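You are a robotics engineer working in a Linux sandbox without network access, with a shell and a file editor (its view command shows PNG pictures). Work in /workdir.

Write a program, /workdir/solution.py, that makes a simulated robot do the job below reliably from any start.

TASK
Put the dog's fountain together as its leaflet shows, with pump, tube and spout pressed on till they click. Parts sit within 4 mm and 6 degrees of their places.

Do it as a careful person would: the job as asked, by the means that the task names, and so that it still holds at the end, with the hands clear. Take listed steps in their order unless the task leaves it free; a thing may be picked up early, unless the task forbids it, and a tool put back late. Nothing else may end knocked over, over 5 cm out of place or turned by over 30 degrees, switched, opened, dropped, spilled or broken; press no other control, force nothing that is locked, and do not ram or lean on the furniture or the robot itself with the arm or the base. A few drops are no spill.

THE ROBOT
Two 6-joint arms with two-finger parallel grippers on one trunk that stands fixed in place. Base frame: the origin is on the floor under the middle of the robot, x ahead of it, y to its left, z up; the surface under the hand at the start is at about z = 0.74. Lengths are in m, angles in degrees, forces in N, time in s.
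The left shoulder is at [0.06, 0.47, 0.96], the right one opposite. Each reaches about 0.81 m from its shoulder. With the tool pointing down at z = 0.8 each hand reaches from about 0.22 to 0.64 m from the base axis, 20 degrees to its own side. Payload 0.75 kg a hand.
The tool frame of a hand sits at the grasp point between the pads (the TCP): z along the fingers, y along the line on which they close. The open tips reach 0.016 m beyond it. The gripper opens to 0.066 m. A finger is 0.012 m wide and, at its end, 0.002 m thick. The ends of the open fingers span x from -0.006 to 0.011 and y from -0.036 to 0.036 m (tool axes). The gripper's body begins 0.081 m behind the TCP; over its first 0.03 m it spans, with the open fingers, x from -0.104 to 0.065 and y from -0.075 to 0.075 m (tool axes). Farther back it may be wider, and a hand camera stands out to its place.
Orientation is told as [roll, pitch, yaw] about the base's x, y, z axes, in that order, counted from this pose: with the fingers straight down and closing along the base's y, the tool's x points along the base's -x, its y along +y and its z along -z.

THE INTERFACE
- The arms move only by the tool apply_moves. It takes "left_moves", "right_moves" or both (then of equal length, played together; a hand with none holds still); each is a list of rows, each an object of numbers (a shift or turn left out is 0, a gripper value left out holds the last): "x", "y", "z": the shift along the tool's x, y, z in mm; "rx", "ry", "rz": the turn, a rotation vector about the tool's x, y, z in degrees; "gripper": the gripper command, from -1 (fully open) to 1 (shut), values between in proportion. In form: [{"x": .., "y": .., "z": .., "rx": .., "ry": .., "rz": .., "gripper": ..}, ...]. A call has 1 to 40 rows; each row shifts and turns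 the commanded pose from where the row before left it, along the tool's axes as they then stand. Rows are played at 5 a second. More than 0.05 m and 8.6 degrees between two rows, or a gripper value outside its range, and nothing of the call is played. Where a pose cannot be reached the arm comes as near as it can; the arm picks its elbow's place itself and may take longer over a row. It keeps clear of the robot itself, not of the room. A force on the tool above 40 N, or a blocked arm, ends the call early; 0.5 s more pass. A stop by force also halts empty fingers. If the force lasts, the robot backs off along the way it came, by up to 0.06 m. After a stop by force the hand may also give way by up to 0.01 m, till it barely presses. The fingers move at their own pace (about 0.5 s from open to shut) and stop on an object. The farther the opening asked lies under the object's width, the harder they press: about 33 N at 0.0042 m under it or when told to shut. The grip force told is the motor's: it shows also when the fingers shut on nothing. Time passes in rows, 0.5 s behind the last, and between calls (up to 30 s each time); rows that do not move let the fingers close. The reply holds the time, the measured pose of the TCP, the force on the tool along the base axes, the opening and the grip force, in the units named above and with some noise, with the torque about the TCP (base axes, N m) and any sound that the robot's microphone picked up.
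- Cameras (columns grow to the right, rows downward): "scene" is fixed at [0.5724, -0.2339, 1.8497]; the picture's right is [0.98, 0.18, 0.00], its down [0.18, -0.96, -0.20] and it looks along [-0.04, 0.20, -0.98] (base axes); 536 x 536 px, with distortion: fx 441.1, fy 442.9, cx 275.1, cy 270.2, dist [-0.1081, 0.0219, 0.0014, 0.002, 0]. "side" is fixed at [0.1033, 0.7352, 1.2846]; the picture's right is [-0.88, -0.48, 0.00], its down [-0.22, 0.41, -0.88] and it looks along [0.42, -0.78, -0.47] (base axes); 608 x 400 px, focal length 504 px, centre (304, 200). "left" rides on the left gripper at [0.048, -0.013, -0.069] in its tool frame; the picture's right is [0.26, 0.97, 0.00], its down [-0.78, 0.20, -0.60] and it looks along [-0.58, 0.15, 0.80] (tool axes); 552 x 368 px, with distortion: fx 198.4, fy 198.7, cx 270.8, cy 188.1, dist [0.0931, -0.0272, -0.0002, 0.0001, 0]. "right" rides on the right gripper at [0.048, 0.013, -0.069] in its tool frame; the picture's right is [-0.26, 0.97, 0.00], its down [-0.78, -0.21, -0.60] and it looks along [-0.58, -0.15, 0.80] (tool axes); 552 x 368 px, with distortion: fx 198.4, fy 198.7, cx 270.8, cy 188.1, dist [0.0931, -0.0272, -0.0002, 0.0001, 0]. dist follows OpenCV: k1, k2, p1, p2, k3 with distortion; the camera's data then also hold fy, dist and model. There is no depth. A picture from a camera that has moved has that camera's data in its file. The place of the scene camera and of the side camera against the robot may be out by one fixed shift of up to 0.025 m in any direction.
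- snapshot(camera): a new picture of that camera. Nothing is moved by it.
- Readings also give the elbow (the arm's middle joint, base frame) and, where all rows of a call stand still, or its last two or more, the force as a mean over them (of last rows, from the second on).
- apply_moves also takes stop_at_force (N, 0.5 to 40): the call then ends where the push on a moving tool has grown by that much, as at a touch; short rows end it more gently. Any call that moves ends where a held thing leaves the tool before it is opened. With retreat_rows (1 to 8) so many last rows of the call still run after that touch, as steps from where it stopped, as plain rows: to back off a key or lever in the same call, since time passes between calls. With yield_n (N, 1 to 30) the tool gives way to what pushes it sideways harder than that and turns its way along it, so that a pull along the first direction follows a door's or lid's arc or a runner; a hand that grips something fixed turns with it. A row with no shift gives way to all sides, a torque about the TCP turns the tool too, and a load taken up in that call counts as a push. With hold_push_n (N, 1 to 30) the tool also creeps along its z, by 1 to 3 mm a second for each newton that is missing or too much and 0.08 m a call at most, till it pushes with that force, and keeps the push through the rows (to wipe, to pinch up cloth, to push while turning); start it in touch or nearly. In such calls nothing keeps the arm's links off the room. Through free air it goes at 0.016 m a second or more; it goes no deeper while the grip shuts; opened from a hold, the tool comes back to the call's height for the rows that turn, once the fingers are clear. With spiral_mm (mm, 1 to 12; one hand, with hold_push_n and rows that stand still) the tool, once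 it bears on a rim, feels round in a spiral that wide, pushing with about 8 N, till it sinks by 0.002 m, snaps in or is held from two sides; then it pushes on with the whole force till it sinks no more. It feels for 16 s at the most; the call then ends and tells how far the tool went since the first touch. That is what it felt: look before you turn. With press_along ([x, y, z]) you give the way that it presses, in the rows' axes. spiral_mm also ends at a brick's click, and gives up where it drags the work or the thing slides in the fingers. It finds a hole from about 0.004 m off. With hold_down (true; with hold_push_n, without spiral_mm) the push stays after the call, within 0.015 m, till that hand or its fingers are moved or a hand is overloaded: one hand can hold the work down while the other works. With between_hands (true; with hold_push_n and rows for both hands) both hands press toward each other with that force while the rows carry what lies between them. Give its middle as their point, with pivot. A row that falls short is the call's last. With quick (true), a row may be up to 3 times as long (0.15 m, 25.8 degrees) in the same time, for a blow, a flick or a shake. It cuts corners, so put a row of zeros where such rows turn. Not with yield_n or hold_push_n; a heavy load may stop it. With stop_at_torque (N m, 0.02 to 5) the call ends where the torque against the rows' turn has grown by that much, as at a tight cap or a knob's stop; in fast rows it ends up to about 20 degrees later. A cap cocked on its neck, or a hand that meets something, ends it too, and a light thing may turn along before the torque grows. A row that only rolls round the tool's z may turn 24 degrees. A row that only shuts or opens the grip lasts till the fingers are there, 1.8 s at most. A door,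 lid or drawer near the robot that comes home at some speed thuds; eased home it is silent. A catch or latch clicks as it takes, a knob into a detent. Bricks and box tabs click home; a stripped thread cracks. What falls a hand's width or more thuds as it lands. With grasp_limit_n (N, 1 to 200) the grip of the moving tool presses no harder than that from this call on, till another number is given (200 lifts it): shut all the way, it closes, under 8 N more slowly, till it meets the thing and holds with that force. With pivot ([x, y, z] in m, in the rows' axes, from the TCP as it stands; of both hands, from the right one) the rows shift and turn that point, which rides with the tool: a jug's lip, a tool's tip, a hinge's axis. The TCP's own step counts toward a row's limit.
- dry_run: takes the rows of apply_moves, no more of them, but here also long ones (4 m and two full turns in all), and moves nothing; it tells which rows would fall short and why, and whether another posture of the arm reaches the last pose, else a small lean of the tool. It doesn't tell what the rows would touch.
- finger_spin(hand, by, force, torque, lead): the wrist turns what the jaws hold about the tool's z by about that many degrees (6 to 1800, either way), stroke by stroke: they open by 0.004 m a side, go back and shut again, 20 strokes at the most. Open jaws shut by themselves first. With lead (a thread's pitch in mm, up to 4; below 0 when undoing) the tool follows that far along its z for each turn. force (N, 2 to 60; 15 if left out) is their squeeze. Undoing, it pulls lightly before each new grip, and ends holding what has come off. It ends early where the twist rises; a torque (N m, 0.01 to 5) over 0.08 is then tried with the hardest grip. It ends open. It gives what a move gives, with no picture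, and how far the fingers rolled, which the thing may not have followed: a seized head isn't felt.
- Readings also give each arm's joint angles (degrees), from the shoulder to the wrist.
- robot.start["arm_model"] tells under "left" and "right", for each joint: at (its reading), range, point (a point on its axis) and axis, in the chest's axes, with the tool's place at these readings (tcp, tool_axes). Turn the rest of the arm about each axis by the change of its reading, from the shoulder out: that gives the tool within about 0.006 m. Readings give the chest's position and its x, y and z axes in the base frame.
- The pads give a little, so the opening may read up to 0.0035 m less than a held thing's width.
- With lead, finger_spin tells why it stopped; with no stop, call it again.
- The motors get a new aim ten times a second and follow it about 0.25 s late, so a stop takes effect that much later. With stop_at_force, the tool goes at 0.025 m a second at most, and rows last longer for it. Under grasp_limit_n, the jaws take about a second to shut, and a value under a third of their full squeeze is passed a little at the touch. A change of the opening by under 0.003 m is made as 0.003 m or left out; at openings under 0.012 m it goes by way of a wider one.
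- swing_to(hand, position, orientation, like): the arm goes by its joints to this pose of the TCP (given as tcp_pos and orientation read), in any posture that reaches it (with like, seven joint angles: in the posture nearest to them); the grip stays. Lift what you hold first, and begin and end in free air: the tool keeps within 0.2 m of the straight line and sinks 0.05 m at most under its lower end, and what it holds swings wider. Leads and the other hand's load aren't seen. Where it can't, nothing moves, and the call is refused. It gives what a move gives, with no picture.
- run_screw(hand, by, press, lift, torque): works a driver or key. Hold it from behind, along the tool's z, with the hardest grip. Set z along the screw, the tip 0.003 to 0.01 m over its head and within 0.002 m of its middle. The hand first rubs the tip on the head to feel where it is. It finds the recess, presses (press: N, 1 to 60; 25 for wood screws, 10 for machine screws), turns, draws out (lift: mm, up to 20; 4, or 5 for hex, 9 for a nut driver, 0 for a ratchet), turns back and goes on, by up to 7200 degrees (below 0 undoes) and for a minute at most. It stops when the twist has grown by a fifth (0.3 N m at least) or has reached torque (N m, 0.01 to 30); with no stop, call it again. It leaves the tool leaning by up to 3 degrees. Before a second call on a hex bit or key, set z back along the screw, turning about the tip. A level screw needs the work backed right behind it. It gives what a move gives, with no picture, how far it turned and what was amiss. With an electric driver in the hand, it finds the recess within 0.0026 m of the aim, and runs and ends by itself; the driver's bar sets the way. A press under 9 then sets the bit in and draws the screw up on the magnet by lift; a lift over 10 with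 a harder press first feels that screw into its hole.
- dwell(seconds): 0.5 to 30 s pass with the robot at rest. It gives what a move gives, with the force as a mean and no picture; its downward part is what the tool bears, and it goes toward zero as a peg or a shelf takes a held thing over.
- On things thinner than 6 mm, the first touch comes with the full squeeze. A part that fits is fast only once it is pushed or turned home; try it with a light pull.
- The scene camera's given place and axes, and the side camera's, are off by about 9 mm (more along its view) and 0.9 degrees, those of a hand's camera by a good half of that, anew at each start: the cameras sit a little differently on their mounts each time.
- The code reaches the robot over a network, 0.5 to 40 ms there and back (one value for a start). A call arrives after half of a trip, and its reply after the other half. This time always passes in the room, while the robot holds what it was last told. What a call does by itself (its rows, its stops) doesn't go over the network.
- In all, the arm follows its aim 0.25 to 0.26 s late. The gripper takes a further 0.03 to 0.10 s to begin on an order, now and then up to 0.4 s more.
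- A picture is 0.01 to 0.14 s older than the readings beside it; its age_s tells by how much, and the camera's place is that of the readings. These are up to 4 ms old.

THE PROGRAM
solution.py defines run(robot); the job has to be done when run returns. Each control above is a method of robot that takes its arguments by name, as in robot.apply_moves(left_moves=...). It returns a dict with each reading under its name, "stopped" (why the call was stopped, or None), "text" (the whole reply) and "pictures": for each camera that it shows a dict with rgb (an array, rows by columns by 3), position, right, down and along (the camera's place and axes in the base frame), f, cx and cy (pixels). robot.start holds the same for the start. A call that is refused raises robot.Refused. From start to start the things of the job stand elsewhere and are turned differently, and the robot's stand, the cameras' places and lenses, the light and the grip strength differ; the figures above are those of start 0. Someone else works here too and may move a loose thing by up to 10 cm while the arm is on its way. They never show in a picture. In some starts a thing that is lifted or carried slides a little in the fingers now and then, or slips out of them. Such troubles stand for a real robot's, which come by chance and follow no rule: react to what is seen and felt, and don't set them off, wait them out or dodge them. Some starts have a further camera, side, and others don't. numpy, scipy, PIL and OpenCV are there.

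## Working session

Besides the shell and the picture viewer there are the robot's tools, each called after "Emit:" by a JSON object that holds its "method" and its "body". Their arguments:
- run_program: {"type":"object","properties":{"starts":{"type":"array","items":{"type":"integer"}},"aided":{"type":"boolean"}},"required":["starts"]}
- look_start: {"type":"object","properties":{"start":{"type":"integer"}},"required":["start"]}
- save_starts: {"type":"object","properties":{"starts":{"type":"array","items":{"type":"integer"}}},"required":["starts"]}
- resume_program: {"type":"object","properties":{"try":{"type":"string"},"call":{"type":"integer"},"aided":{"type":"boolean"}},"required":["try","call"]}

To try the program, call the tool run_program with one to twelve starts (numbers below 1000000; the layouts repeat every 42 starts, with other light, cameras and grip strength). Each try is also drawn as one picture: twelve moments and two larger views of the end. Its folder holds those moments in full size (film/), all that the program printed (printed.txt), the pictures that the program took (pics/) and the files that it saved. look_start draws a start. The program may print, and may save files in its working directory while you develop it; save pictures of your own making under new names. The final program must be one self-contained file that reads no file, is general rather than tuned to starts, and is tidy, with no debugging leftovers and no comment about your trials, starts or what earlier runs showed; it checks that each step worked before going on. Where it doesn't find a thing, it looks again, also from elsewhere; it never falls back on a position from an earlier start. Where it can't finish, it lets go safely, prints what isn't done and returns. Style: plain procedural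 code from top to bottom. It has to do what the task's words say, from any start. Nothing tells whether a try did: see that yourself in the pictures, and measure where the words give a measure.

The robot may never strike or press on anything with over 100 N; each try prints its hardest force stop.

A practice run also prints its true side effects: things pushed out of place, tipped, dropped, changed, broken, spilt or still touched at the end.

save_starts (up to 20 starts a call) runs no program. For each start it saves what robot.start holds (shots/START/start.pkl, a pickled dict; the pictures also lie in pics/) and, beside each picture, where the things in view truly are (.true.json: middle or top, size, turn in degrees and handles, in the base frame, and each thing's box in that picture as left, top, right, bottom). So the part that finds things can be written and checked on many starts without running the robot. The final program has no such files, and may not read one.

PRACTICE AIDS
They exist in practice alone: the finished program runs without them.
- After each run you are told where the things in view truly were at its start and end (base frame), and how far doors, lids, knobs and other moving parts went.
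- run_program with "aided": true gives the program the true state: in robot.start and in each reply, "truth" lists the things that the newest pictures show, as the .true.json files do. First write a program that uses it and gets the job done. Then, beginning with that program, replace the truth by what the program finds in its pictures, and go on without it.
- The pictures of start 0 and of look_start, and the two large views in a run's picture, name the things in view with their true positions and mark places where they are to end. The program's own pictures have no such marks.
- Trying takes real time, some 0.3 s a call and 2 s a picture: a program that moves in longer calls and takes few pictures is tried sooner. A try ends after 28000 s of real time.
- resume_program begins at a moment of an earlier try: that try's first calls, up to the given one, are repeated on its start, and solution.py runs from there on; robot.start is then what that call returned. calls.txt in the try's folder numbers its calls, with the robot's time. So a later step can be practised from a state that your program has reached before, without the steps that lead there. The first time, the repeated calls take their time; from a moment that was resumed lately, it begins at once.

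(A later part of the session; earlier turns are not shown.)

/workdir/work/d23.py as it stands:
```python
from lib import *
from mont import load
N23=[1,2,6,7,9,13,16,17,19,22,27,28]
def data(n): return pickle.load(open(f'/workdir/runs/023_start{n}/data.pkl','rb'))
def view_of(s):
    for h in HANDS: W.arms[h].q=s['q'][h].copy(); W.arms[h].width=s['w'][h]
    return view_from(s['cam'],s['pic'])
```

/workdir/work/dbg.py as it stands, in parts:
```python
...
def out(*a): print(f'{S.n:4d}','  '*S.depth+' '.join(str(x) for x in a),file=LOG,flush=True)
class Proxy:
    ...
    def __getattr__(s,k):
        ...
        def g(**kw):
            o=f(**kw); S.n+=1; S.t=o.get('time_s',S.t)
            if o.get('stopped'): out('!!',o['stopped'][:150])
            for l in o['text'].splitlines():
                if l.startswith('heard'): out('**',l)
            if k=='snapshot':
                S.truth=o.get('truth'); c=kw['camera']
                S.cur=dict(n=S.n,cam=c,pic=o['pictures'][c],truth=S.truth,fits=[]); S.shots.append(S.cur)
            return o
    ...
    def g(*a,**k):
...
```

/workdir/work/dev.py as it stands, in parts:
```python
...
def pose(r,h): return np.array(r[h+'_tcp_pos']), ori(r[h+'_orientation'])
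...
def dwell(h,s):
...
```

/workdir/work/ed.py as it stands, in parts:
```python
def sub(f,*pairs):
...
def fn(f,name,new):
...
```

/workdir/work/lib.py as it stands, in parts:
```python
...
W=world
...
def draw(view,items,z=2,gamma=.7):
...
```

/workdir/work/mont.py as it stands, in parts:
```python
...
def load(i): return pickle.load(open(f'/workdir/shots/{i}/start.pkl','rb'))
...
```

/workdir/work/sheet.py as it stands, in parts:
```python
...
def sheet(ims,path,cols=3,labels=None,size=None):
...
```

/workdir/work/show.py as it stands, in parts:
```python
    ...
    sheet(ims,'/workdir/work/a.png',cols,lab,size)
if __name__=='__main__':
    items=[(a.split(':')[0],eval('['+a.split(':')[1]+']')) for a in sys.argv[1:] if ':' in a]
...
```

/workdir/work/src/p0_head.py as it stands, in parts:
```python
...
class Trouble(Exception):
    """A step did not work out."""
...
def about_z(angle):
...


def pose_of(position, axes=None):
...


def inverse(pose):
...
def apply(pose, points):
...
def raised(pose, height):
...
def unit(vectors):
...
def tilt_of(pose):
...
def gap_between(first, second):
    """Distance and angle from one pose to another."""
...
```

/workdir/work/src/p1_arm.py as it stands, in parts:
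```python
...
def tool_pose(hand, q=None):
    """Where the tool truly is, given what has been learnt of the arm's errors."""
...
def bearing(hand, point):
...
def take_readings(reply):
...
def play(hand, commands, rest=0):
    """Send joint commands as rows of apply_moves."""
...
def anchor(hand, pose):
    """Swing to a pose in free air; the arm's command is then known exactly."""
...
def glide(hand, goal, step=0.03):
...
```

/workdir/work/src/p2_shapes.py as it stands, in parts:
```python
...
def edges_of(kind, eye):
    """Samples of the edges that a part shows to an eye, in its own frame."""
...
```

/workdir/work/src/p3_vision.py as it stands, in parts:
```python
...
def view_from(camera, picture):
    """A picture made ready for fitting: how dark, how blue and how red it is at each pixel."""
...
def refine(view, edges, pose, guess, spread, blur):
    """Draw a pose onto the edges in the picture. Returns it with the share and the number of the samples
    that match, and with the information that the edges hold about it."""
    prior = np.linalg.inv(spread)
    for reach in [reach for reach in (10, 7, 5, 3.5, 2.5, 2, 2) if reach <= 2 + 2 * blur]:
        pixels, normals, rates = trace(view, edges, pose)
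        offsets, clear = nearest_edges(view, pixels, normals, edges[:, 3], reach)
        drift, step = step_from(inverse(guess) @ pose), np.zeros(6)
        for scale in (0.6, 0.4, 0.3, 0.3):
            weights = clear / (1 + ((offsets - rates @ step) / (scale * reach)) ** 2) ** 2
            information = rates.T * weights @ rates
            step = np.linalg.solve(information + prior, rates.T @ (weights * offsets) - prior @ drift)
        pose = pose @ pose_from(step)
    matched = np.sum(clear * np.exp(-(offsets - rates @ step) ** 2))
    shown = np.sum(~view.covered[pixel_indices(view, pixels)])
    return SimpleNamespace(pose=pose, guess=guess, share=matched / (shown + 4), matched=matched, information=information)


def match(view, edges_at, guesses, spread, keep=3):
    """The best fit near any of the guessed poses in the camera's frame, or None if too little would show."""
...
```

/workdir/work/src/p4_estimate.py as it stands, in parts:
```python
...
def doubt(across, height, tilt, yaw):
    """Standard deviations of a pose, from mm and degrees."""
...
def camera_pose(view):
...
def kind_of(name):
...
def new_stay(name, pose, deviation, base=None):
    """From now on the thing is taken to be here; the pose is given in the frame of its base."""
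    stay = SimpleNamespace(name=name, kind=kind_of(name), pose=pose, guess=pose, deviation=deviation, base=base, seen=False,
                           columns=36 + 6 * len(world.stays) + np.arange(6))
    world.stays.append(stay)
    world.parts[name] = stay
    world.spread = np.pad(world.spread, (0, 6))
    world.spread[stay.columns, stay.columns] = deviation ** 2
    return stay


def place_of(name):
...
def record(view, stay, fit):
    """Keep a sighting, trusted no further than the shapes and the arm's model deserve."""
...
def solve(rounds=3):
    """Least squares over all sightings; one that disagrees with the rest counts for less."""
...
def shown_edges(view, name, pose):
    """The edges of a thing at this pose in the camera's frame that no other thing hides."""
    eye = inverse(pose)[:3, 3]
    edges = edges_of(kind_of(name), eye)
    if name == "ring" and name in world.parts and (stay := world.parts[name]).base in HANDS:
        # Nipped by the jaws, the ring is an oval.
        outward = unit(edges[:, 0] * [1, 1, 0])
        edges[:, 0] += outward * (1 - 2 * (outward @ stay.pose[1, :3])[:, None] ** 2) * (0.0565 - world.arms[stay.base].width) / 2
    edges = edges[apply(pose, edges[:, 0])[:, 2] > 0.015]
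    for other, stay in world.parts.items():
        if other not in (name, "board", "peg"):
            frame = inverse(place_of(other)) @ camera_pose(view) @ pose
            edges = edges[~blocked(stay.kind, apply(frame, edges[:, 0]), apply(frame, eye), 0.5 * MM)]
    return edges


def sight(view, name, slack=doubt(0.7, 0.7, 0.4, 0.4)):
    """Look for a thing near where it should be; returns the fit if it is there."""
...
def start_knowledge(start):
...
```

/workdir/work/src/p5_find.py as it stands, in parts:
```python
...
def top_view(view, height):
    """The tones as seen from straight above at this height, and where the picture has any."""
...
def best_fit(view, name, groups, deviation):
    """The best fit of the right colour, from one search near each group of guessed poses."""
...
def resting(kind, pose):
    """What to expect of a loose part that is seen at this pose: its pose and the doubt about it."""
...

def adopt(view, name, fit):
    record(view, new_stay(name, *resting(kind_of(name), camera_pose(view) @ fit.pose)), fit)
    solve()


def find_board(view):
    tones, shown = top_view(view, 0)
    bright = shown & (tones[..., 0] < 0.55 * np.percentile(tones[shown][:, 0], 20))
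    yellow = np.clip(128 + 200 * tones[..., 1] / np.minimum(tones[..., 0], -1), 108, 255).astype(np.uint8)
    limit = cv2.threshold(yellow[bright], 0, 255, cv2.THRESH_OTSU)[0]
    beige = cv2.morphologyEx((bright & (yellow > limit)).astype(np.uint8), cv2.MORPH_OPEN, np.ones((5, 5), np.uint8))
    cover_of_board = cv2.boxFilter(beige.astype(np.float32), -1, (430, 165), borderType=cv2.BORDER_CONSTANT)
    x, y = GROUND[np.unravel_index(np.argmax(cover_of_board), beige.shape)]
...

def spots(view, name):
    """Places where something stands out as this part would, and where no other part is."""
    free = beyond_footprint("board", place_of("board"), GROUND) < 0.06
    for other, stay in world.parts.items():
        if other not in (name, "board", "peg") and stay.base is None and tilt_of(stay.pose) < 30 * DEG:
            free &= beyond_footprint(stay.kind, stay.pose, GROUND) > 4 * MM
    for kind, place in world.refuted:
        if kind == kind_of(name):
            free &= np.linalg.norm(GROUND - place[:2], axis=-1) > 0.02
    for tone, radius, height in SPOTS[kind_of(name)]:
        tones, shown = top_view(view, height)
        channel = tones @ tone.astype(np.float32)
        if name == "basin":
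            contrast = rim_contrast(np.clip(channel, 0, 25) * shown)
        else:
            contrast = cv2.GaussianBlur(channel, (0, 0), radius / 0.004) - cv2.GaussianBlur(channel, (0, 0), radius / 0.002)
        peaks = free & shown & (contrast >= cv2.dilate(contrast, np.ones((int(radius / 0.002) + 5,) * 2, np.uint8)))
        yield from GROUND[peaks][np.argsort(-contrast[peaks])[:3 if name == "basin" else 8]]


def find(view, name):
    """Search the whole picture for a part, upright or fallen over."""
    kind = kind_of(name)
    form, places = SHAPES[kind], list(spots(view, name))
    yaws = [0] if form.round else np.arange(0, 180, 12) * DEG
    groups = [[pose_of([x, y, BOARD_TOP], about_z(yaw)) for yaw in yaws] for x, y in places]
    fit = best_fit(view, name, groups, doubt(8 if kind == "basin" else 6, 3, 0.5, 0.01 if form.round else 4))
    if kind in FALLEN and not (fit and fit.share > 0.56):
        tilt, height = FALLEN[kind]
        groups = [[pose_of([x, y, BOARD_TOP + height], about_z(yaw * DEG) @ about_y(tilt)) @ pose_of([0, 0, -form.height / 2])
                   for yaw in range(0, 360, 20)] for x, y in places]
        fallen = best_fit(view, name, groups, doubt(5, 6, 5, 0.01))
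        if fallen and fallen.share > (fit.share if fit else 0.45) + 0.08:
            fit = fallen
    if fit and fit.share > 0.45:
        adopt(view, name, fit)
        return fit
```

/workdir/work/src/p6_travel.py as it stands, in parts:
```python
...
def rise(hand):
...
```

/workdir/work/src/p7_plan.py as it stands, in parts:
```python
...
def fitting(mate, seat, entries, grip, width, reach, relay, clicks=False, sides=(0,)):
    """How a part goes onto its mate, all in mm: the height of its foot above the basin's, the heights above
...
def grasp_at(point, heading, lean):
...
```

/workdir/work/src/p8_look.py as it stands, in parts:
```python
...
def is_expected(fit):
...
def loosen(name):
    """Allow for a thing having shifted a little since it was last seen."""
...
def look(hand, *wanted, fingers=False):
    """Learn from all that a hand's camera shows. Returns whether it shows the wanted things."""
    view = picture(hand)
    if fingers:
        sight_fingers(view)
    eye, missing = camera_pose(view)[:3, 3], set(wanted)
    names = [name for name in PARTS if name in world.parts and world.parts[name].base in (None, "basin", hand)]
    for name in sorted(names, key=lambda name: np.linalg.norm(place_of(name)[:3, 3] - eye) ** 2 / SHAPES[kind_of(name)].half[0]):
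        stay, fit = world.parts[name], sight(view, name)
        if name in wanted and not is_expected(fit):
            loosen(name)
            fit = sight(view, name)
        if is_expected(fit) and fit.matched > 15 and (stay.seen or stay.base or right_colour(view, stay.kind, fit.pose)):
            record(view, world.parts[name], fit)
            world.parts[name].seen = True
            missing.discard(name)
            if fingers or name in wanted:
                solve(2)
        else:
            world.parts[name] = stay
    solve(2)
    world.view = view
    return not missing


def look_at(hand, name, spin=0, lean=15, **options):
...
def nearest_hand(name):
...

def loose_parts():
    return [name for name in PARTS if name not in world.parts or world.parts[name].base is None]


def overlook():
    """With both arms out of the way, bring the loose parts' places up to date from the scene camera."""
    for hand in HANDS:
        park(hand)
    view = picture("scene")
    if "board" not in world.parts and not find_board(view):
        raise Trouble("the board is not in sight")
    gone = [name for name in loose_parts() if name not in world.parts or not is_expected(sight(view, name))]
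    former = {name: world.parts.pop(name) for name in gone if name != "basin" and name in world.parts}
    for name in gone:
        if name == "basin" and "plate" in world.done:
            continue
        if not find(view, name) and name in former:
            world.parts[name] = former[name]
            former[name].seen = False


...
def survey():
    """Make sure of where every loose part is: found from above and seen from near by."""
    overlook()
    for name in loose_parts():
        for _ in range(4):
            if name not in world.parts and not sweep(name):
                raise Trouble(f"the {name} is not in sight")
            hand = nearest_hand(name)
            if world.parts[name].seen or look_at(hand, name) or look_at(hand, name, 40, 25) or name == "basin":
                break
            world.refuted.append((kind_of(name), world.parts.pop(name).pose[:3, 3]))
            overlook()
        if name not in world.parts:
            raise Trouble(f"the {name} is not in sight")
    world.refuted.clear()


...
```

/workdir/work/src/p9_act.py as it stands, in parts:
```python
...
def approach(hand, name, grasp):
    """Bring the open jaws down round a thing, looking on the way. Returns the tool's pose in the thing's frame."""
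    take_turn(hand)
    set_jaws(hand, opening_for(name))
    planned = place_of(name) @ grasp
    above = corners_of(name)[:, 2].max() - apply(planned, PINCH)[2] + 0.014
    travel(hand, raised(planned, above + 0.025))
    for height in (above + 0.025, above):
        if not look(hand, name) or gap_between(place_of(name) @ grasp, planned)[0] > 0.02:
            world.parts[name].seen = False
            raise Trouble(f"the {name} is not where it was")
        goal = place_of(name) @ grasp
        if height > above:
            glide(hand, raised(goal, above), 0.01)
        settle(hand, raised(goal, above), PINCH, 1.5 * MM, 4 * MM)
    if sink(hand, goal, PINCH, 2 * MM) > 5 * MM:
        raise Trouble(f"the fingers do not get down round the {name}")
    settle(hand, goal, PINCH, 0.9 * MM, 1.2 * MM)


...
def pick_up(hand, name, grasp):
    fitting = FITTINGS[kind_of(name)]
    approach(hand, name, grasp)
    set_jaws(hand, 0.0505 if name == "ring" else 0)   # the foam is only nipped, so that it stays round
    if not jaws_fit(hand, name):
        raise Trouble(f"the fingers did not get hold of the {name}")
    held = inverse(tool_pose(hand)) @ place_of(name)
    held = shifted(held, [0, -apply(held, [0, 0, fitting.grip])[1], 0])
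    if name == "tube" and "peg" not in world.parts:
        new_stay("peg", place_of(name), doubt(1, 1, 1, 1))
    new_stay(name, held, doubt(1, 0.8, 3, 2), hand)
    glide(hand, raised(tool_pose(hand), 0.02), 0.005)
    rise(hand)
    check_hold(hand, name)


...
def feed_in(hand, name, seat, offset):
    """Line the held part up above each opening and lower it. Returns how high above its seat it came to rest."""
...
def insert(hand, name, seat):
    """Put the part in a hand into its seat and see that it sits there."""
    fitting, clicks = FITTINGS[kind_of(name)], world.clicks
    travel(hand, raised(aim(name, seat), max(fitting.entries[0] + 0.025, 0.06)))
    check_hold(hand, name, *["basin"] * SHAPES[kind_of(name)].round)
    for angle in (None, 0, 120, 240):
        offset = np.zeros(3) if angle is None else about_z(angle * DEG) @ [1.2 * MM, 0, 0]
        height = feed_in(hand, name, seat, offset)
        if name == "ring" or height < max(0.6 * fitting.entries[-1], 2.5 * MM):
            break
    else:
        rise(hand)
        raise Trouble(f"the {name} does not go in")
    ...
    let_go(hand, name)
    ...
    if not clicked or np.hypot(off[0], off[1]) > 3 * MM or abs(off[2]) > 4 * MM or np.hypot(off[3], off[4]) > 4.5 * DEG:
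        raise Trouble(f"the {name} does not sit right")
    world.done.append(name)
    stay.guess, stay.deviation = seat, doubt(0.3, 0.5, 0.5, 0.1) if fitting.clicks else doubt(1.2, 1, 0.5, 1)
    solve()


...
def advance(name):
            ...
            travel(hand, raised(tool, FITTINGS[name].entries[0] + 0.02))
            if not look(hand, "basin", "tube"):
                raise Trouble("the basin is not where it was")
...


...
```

View /workdir/work/a.png

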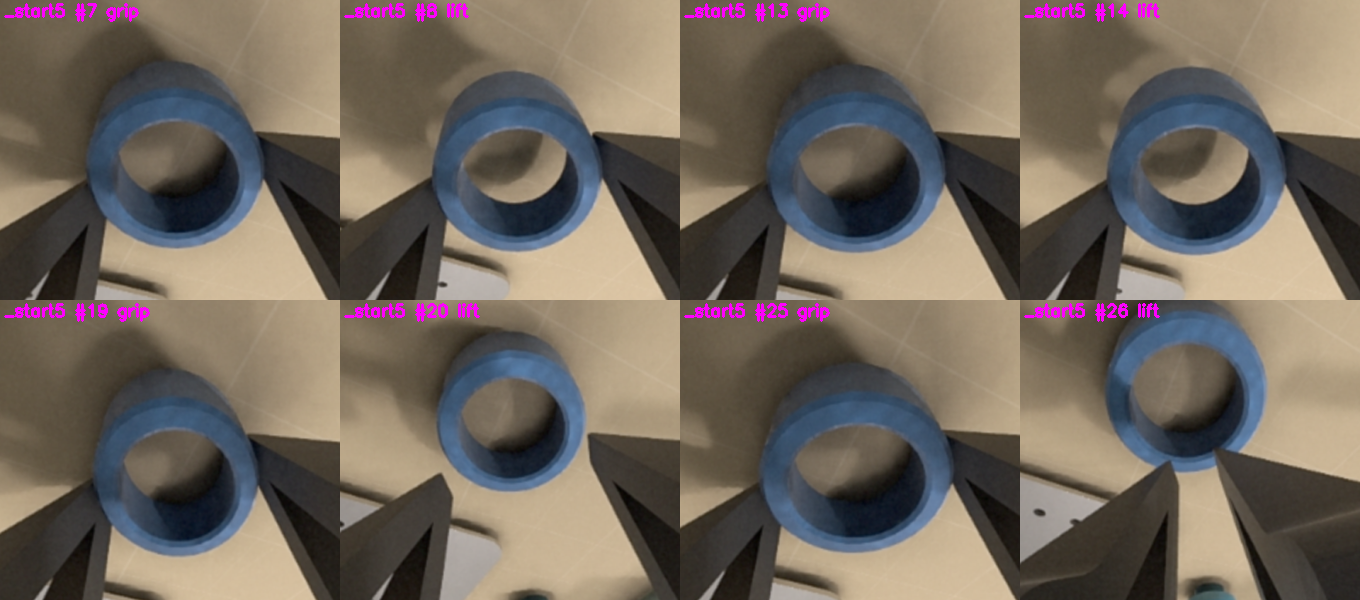

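```bash
cd /workdir/work; python3 - <<'E'
from ed import *
fn('p1','set_jaws','''
def set_jaws(hand, width):
    arm = world.arms[hand]
    command, row = arm.command, {"gripper": float(np.clip(1 - 2 * width / OPEN, -1, 1))}
    reply = world.robot.apply_moves(**{hand + "_moves": [row]})
    take_readings(reply)
    if reply["stopped"]:
        arm.command = arm.q.copy()
        play(hand, [command])
''')
sub('dbg.py',"            if k=='snapshot':","            S.truth=o.get('truth')\n            if k=='snapshot':")
E
cat > ../solution.py <<'E'
import sys; sys.path.insert(0,'/workdir/work')
import dbg
from dbg import *
def run(robot):
    R=W.robot=Proxy(robot); start_knowledge(robot.start); g=SimpleNamespace(**G)
    for h in HANDS: anchor(h,raised(tool_pose(h),0.01))
    g.overlook(); h=nearest_hand('ring'); big='tray' if h=='left' else 'plate'
    for spin,lean in ((0,15),(70,0),(-45,30)): g.look_at(h,big,spin,lean,fingers=True)
    def ring():
        t=[t for t in S.truth if 'ring' in t['name']]; return f"{(t[0]['foot_top_z'][0]-.75)*1000:.0f}/t{t[0]['tilt']}" if t else None
    def jaws(w,f):
        c=W.arms[h].command
        o=R.apply_moves(**{h+'_moves':[{'gripper':1-2*w/OPEN}]},**({'grasp_limit_n':f} if f else {})); take_readings(o); out('jaws',w,f,o[h+'_gripper_width'],o[h+'_grip_force'],o['time_s'])
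        if o['stopped']: W.arms[h].command=W.arms[h].q.copy(); play(h,[c])
    try:
      for w,f,z in ((.0505,0,15),(.0505,0,12),(.047,0,15),(.047,0,12),(.044,0,15),(.0505,0,19),(0,3,15),(0,1,15)):
        g.look_at(h,'ring',0,10)
        P=place_of('ring'); grasp=inverse(P)@grasp_at(P[:3,3]+[0,0,z*MM],bearing(h,P[:3,3]),8*DEG)
        g.approach(h,'ring',grasp); out('=====',w,f,z); jaws(w,f)
        T=tool_pose(h); txt=ring()
        for dz in (5,10,20,40,80,80,20,3):
            glide(h,raised(T,dz*MM),0.01); txt+=f'  {(tool_pose(h)[2,3]-T[2,3])*1000:.0f}:{ring()}:{W.arms[h].width*1000:.1f}'
            if dz>=10 and ring().startswith('0/'): break
        out(txt); set_jaws(h,OPEN); rise(h); loosen('ring')
    finally: pickle.dump(S.shots,open('data.pkl','wb'))
E
```

```text
(no output)
```

Emit:
{"method": "run_program", "body": {"starts": [5,13], "aided": true}}

```text
start 5: the program ran to its end; ended at 229 s after 212 calls; force stops 0; side effects: none; picture: runs/027_start5/film.png
truly, at the start (base frame, m): fountain basin middle [0.533, 0.062, 0.787], turned 10.0 degrees; foam ring middle [0.365, -0.211, 0.761], turned 69.0 degrees; filter tray middle [0.549, 0.272, 0.762], turned -155.0 degrees; carbon filter middle [0.348, 0.305, 0.757], turned -112.0 degrees; carbon filter middle [0.34, 0.163, 0.757], turned -122.0 degrees; drinking plate middle [0.547, -0.248, 0.762], turned 177.0 degrees; water pump middle [0.329, 0.401, 0.77], turned -76.0 degrees; riser tube middle [0.331, -0.092, 0.788], turned -89.0 degrees; spout cap middle [0.521, -0.105, 0.763], turned 155.0 degrees; beige work board middle [0.43, -0.005, 0.749], turned -89.0 degrees
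truly, at the end (base frame, m): fountain basin middle [0.533, 0.062, 0.787], turned 10.0 degrees; foam ring middle [0.377, -0.2, 0.761], turned 77.0 degrees; filter tray middle [0.549, 0.272, 0.762], turned -155.0 degrees; carbon filter middle [0.348, 0.305, 0.757], turned -112.0 degrees; carbon filter middle [0.34, 0.163, 0.757], turned -122.0 degrees; drinking plate middle [0.547, -0.248, 0.762], turned 177.0 degrees; water pump middle [0.329, 0.401, 0.77], turned -76.0 degrees; riser tube middle [0.331, -0.092, 0.788], turned -89.0 degrees; spout cap middle [0.521, -0.105, 0.763], turned 155.0 degrees; beige work board middle [0.43, -0.005, 0.749], turned -89.0 degrees; folded blue shorts middle [0.412, 0.745, 0.764], turned -89.0 degrees; folded grey shorts middle [0.404, 0.742, 0.748], turned -91.0 degrees

start 13: the program crashed; ended at 77 s after 60 calls; force stops 0; side effects: fountain basin is still touched; picture: runs/027_start13/film.png
truly, at the start (base frame, m): fountain basin middle [0.604, 0.053, 0.787], turned -161.0 degrees; foam ring middle [0.532, -0.105, 0.761], turned -46.0 degrees; filter tray middle [0.602, 0.305, 0.762], turned 47.0 degrees; carbon filter middle [0.397, 0.313, 0.757], turned 149.0 degrees; carbon filter middle [0.375, 0.173, 0.757], turned -149.0 degrees; drinking plate middle [0.594, -0.313, 0.762], turned -63.0 degrees; water pump middle [0.371, 0.1, 0.77], turned -90.0 degrees; riser tube middle [0.371, -0.075, 0.788], turned -90.0 degrees; spout cap middle [0.345, -0.155, 0.763], turned -84.0 degrees; beige work board middle [0.471, 0.01, 0.749], turned -90.0 degrees
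truly, at the end (base frame, m): fountain basin middle [0.604, 0.053, 0.787], turned -161.0 degrees; foam ring middle [0.541, -0.098, 0.761], turned -46.0 degrees; filter tray middle [0.602, 0.305, 0.762], turned 47.0 degrees; carbon filter middle [0.397, 0.313, 0.757], turned 150.0 degrees; carbon filter middle [0.375, 0.173, 0.757], turned -149.0 degrees; drinking plate middle [0.594, -0.313, 0.762], turned -63.0 degrees; water pump middle [0.371, 0.1, 0.77], turned -90.0 degrees; riser tube middle [0.371, -0.075, 0.788], turned -90.0 degrees; spout cap middle [0.345, -0.155, 0.763], turned -84.0 degrees; beige work board middle [0.471, 0.01, 0.749], turned -90.0 degrees; dog fountain leaflet middle [0.84, -0.003, 0.873], turned -91.0 degrees; folded blue shorts middle [0.462, 0.745, 0.764], turned -89.0 degrees; folded grey shorts middle [0.454, 0.742, 0.748], turned -91.0 degrees
Traceback (most recent call last):
  File "solution.py", line 19, in run
    g.approach(h,'ring',grasp); out('=====',w,f,z); jaws(w,f)
    ~~~~~~~~~~^^^^^^^^^^^^^^^^
  File "/workdir/work/src/p9_act.py", line 19, in approach
    raise Trouble(f"the fingers do not get down round the {name}")
lib.Trouble: the fingers do not get down round the ring
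```

```bash
cd /workdir/work; for n in 5 13; do grep -v "look #\|settle" ../runs/027_start$n/log.txt | sed 's/stopped in//; s/: the held.*//' | cut -c1-170; done
```

```text
  24 ===== 0.0505 0 15
  25 !!  row 1 (right hand)
  25 jaws 0.0505 0 0.0513 1.5 43.6
  28 0/t0  11:1/t1:47.2  14:0/t0:50.4
  51 ===== 0.0505 0 12
  52 !!  row 1 (right hand)
  52 jaws 0.0505 0 0.0478 3.1 69.2
  61 0/t0  8:7/t1:50.4  11:11/t0:50.3  23:23/t1:50.2  41:41/t0:50.3  83:82/t1:50.2  81:81/t0:50.3  21:21/t0:50.3  4:4/t0:50.3
  77 ===== 0.047 0 15
  78 !!  row 1 (right hand)
  78 jaws 0.047 0 0.0482 2.0 94.7
  87 0/t0  6:6/t0:46.2  12:11/t0:46.1  24:23/t1:46.1  44:43/t1:46.1  84:83/t1:46.1  81:81/t0:46.1  21:21/t0:46.1  5:5/t0:46.1
 104 ===== 0.047 0 12
 105 jaws 0.047 0 0.0467 7.7 120.3
 106 !!  row 1 (right hand)
 114 0/t0  7:7/t0:46.4  12:11/t1:46.0  25:24/t1:46.0  44:44/t1:46.1  84:83/t1:46.0  83:82/t1:46.1  22:22/t0:46.1  5:5/t0:46.0
 128 ===== 0.044 0 15
 129 !!  row 1 (right hand)
 129 jaws 0.044 0 0.0447 2.8 143.5
 138 0/t0  8:8/t0:44.3  12:11/t0:44.3  25:24/t1:44.3  43:42/t1:44.3  83:82/t1:44.3  81:80/t0:44.3  21:21/t0:44.3  5:5/t0:44.3
 156 ===== 0.0505 0 19
 157 !!  row 1 (right hand)
 157 jaws 0.0505 0 0.0511 0.5 169.8
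 159 !!  row 1 (right hand)
 167 0/t0  5:0/t0:50.6  11:5/t0:50.3  18:13/t0:50.4  40:35/t1:50.3  81:75/t1:50.3  78:72/t0:50.3  17:12/t0:50.4  4:0/t0:50.8
 179 ===== 0 3 15
 180 jaws 0 3 0.0527 1.5 194.1
 188 0/t0  3:2/t0:46.0  13:11/t1:42.9  19:17/t0:42.6  42:40/t1:42.6  81:78/t1:42.6  79:77/t0:42.6  19:17/t0:42.6  2:0/t0:42.6
 201 ===== 0 1 15
 202 jaws 0 1 0.0493 7.4 217.9
 210 0/t0  4:3/t0:48.1  11:11/t1:48.1  18:17/t0:48.1  41:40/t1:48.1  80:79/t1:48.1  79:79/t0:48.1  19:18/t0:48.1  1:0/t0:48.1
  25 ===== 0.0505 0 15
  26 !!  row 1 (right hand)
  26 jaws 0.0505 0 0.0504 1.3 44.5
  35 13/t1  23:34/t4:50.4  20:32/t3:50.4  25:37/t3:50.4  59:70/t4:50.4  99:110/t4:50.4  99:111/t4:50.4  39:50/t4:50.4  21:33/t4:50.4
  60 sink [ 1.1  0.7 13.3] F[-15.5 -13.3   7.8]
```

```bash
cd /workdir/work
python3 - <<'E'
from ed import *
sub('p3','''    prior = np.linalg.inv(spread)
    for reach in [reach for reach in (10, 7, 5, 3.5, 2.5, 2, 2) if reach <= 2 + 2 * blur]:''','''    prior = np.linalg.inv(spread)
    play = max(1, 0.7 * MM * view.focal[0] / np.linalg.norm(pose[:3, 3]))   # what the shape's own errors make in pixels
    for reach in [reach * play for reach in (10, 7, 5, 3.5, 2.5, 2, 2) if reach <= 2 + 2 * blur]:''',
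'''            information = rates.T * weights @ rates
''','''            weights /= play ** 2
            information = rates.T * weights @ rates
''','np.exp(-(offsets - rates @ step) ** 2))','np.exp(-((offsets - rates @ step) / play) ** 2))')
E
sed -i 's/\bplay\b/leeway/g' src/p3_vision.py
cat > held.py <<'E'
from lib import *
def setup(d):
    W.arms={h:SimpleNamespace(q=np.zeros(6),width=d['w'][h],mount=d['mount'],error=np.zeros(15)) for h in HANDS}
    return view_from(d['cam'],d['pic'])
if __name__=='__main__':
    ims=[];lab=[]
    for run,idx in (('024_start5',[25,27]),('024_start10',[29,30]),('025_start10',[30,31,32]),('025_start11',[28,29,31])):
        D=pickle.load(open(f'../runs/{run}/data.pkl','rb'))
        for i in idx:
            d=D[i]; v=setup(d); g=inverse(d['eye'])@d['places']['ring']; jaw=(d['mount']@g)[1,:3]; w=d['w'][d['cam']]; best=[]
            for a,b in ((0,0),(.5,.5),(1,.5),(1,1),(1,1.5),(1.3,1),(1.3,1.3)):
                def E(p):
                    e=edges_of('ring',inverse(p)[:3,3]); o=unit(e[:,0]*[1,1,0]); c2=(o@jaw)[:,None]**2
                    e[:,0]+=o*(b*(1-c2)-a*c2)*(.0565-w)/2; return e
                f=match(v,E,[g],np.diag(doubt(2,3,5,.1)**2)); best.append(f.share)
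                if (a,b)==(1,1): ims.append(draw(v,[(E(f.pose),f.pose,None)],3)[120:780,480:1140]); P=d['mount']@f.pose; lab.append(f'{i} {f.share:.2f} z{apply(inverse(P),PINCH)[2]*1000:.0f}')
            print(run,i,round(w*1000,1),np.round(np.array(best)*100))
    sheet(ims,'a.png',5,lab,(280,280))
E
python3 held.py
```

```text
024_start5 25 52.7 [62. 78. 75. 62. 58. 55. 55.]
024_start5 27 52.7 [58. 63. 71. 57. 50. 57. 57.]
024_start10 29 52.5 [57. 80. 64. 60. 58. 54. 52.]
024_start10 30 52.5 [48. 65. 56. 49. 44. 45. 43.]
025_start10 30 50.6 [53. 64. 49. 43. 44. 42. 44.]
025_start10 31 50.6 [53. 63. 49. 43. 44. 42. 45.]
025_start10 32 50.6 [52. 64. 50. 45. 45. 45. 47.]
025_start11 28 50.3 [47. 69. 56. 47. 41. 39. 39.]
025_start11 29 50.3 [48. 59. 55. 47. 49. 47. 40.]
025_start11 31 50.3 [46. 56. 50. 48. 45. 46. 38.]
```

View /workdir/work/a.png

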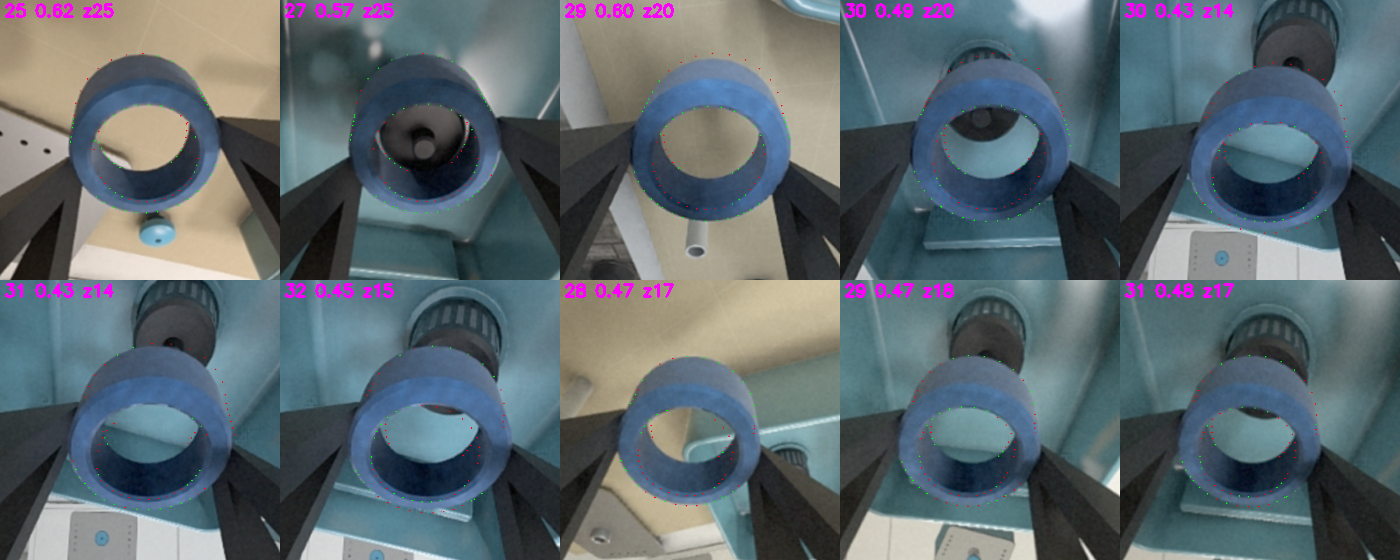

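```bash
cd /workdir/work; sed -i 's/for a,b in ((0,0).*$/for a,b in ((.3,.2),(.3,.4),(.5,.2),(.5,.35),(.5,.5),(.7,.2),(.7,.35),(1,1)):/' held.py; python3 held.py | awk '{print}' | tail -10; python3 - <<'E'
from d23 import *
D=pickle.load(open('../runs/025_start10/data.pkl','rb'))
s=load(10); start_knowledge(s); v=view_from('scene',D[0]['pic']); find_board(v); find(v,'basin'); find(v,'tray')
pl=list(spots(v,'plate')); print(np.round(pl,3).tolist())
f=best_fit(v,'plate',[[pose_of([x,y,BOARD_TOP],about_z(a*DEG)) for a in range(0,180,12)] for x,y in pl],doubt(6,3,.5,4)); print(f.share,(camera_pose(v)@f.pose)[:3,3]*1000)
im=draw(v,[(shown_edges(v,'plate',f.pose),f.pose,None)],2,1); sheet([im],'a.png',1,[''],(800,800))
E
```

```text
024_start5 25 52.7 [74. 75. 77. 78. 78. 78. 79. 62.]
024_start5 27 52.7 [60. 61. 62. 62. 63. 64. 64. 57.]
024_start10 29 52.5 [74. 77. 79. 80. 80. 80. 77. 60.]
024_start10 30 52.5 [62. 64. 65. 66. 65. 65. 64. 49.]
025_start10 30 50.6 [62. 59. 66. 65. 64. 66. 63. 43.]
025_start10 31 50.6 [63. 60. 65. 63. 63. 65. 63. 43.]
025_start10 32 50.6 [56. 58. 65. 65. 64. 67. 63. 45.]
025_start11 28 50.3 [59. 63. 69. 70. 69. 71. 70. 47.]
025_start11 29 50.3 [56. 55. 60. 60. 59. 61. 61. 47.]
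025_start11 31 50.3 [51. 51. 55. 55. 56. 56. 55. 48.]
[[0.23, 0.034], [0.23, 0.164], [0.232, -0.016], [0.23, 0.062], [0.23, 0.082], [0.232, -0.054], [0.23, 0.112], [0.228, 0.194]]
0.1402353749347572 [218.1 182.6 750. ]
```

View /workdir/work/a.png

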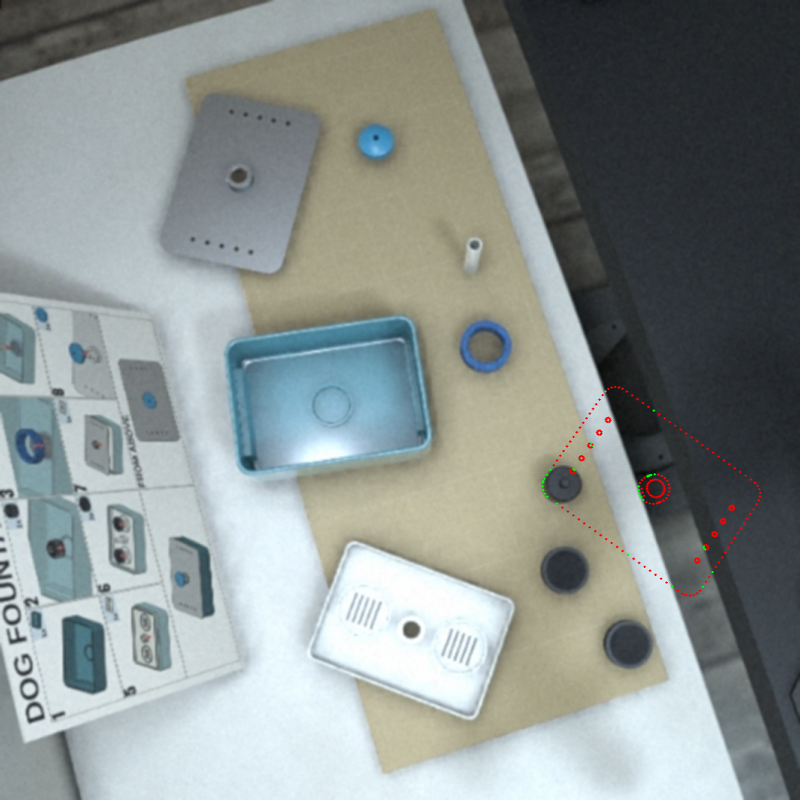

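```bash
cd /workdir/work; python3 - <<'E'
from ed import *
sub('p4','''        edges[:, 0] += outward * (1 - 2 * (outward @ stay.pose[1, :3])[:, None] ** 2) * (0.0565 - world.arms[stay.base].width) / 2
''','''        edges[:, 0] += outward * (0.12 - 0.42 * (outward @ stay.pose[1, :3])[:, None] ** 2) * (0.0565 - world.arms[stay.base].width)
''','''            frame = inverse(place_of(other)) @ camera_pose(view) @ pose
''','''            frame = inverse(place_of(other)) @ (place_of(name) if {name, other} <= {"basin", *world.done} else camera_pose(view) @ pose)
''')
sub('p5','''            contrast = cv2.GaussianBlur(channel, (0, 0), radius / 0.004) - cv2.GaussianBlur(channel, (0, 0), radius / 0.002)
''','''            contrast = blob_contrast(channel, radius)
''','''def spots(view''','''def blob_contrast(channel, radius):
    """How much a round patch stands out from all sides; an edge counts for little."""
    along_x, along_y = np.gradient(cv2.GaussianBlur(channel, (0, 0), 0.7 * radius / 0.002))
    (xx, xy), yy = np.gradient(along_x), np.gradient(along_y, axis=1)
    return -(xx + yy) - 0.7 * np.hypot(xx - yy, 2 * xy)


def spots(view''',
'''        if other not in (name, "board", "peg") and stay.base is None and tilt_of(stay.pose) < 30 * DEG:''',
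'''        if other not in (name, "board", "peg", "basin" * (name in world.done)) and stay.base is None and tilt_of(stay.pose) < 30 * DEG:''',
'''        tones, shown = top_view(view, height)
        channel''','''        tones, shown = top_view(view, floor + height)
        channel''','def spots(view, name):','def spots(view, name, floor):',
'''    form, places = SHAPES[kind], list(spots(view, name))
''','''    floor = world.parts[name].pose[2, 3] if name in world.done else 0
    form, places = SHAPES[kind], list(spots(view, name, floor))
''','[[pose_of([x, y, BOARD_TOP], about_z(yaw)) for yaw in yaws]','[[pose_of([x, y, BOARD_TOP + floor], about_z(yaw)) for yaw in yaws]')
fn('p5','adopt','''
def adopt(view, name, fit):
    """Take a fit for the thing's new place. A fitted part takes the basin along, turned as little as may be."""
    pose = camera_pose(view) @ fit.pose
    if name in ("basin", *world.done) and name in world.parts:
        flip = pose_of(0, about_z(np.pi * (gap_between(pose, place_of(name))[1] > np.pi / 2)))
        moved = pose @ flip @ inverse(place_of(name)) @ place_of("basin")
        new_stay("basin", resting("basin", moved)[0], doubt(6, 0.3, 0.2, 3))
    else:
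        record(view, new_stay(name, *resting(kind_of(name), pose)), fit)
        solve()
''')
sub('p8','''        stay, fit = world.parts[name], sight(view, name)
        if name in wanted and not is_expected(fit):
            loosen(name)
''','''        before, fit = dict(world.parts), sight(view, name)
        stay = world.parts[name]
        if name in wanted and not is_expected(fit):
            loosen("basin" if name in world.done else name)
''','''            world.parts[name].seen = True
''','''            world.parts["basin" if name in world.done else name].seen = True
''','''            world.parts[name] = stay
''','''            world.parts = before
''','''def loose_parts():
    return [name for name in PARTS if name not in world.parts or world.parts[name].base is None]
''','''def fountain_top():
    """The large part by which the fountain shows from above."""
    return next((name for name in ("plate", "tray") if name in world.done), "basin")


def loose_parts():
    """The fountain as far as it is built, and the parts that are neither fitted nor in a hand."""
    return [fountain_top()] + [name for name in PARTS[1:] if name not in world.parts or world.parts[name].base is None]
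''','''    former = {name: world.parts.pop(name) for name in gone if name != "basin" and name in world.parts}
    for name in gone:
        if name == "basin" and "plate" in world.done:
            continue
''','''    former = {name: world.parts.pop(name) for name in gone if name != fountain_top() and name in world.parts}
    for name in gone:
''','''            if world.parts[name].seen or look_at(hand, name) or look_at(hand, name, 40, 25) or name == "basin":
''','''            fountain = name == fountain_top()
            if world.parts["basin" if fountain else name].seen or look_at(hand, name) or look_at(hand, name, 40, 25) or fountain:
''')
sub('p9','''    set_jaws(hand, 0.0505 if name == "ring" else 0)   # the foam is only nipped, so that it stays round
''','''    if name == "ring":
        # The foam is only nipped, so that it stays round; the jaws take a while to come to rest on it.
        set_jaws(hand, 0.05)
        take_readings(world.robot.dwell(seconds=2))
    else:
        set_jaws(hand, 0)
''','*["basin"] * SHAPES[kind_of(name)].round)','*[fountain_top()] * SHAPES[kind_of(name)].round)',
'''    for angle in (None, 0, 120, 240):
        offset = np.zeros(3) if angle is None else about_z(angle * DEG) @ [1.2 * MM, 0, 0]
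        height = feed_in(hand, name, seat, offset)
        if name == "ring" or height < max(0.6 * fitting.entries[-1], 2.5 * MM):
''','''    for angle in (None, 0, 120, 240):
        offset = np.zeros(3) if angle is None else about_z(angle * DEG) @ [1.2 * MM, 0, 0]
        height = feed_in(hand, name, seat, offset)
        if height < np.clip(0.6 * fitting.entries[-1], 2.5 * MM, 6 * MM) or name == "ring" and angle is not None:
''','''        raise Trouble(f"the {name} does not sit right")
''','''        new_stay(name, place_of(name), doubt(2, 2, 3, 2)).seen = True
        raise Trouble(f"the {name} does not sit right")
''','''            if not look(hand, "basin", "tube"):''','''            if not look(hand, fountain_top()):''')
E
python3 tfind.py N23 | head -12 | tr '\n' ';'
cat > ../solution.py <<'E'
import sys; sys.path.insert(0,'/workdir/work')
from dbg import run
E
```

```text
1 9s ;2 10s ;6 9s ;7 10s ;9 12s ;13 10s ;16 13s ;17 10s ;19 8s ;22 9s  cap:BAD(0.61,378,0,t0);27 9s ;28 10s ;
```

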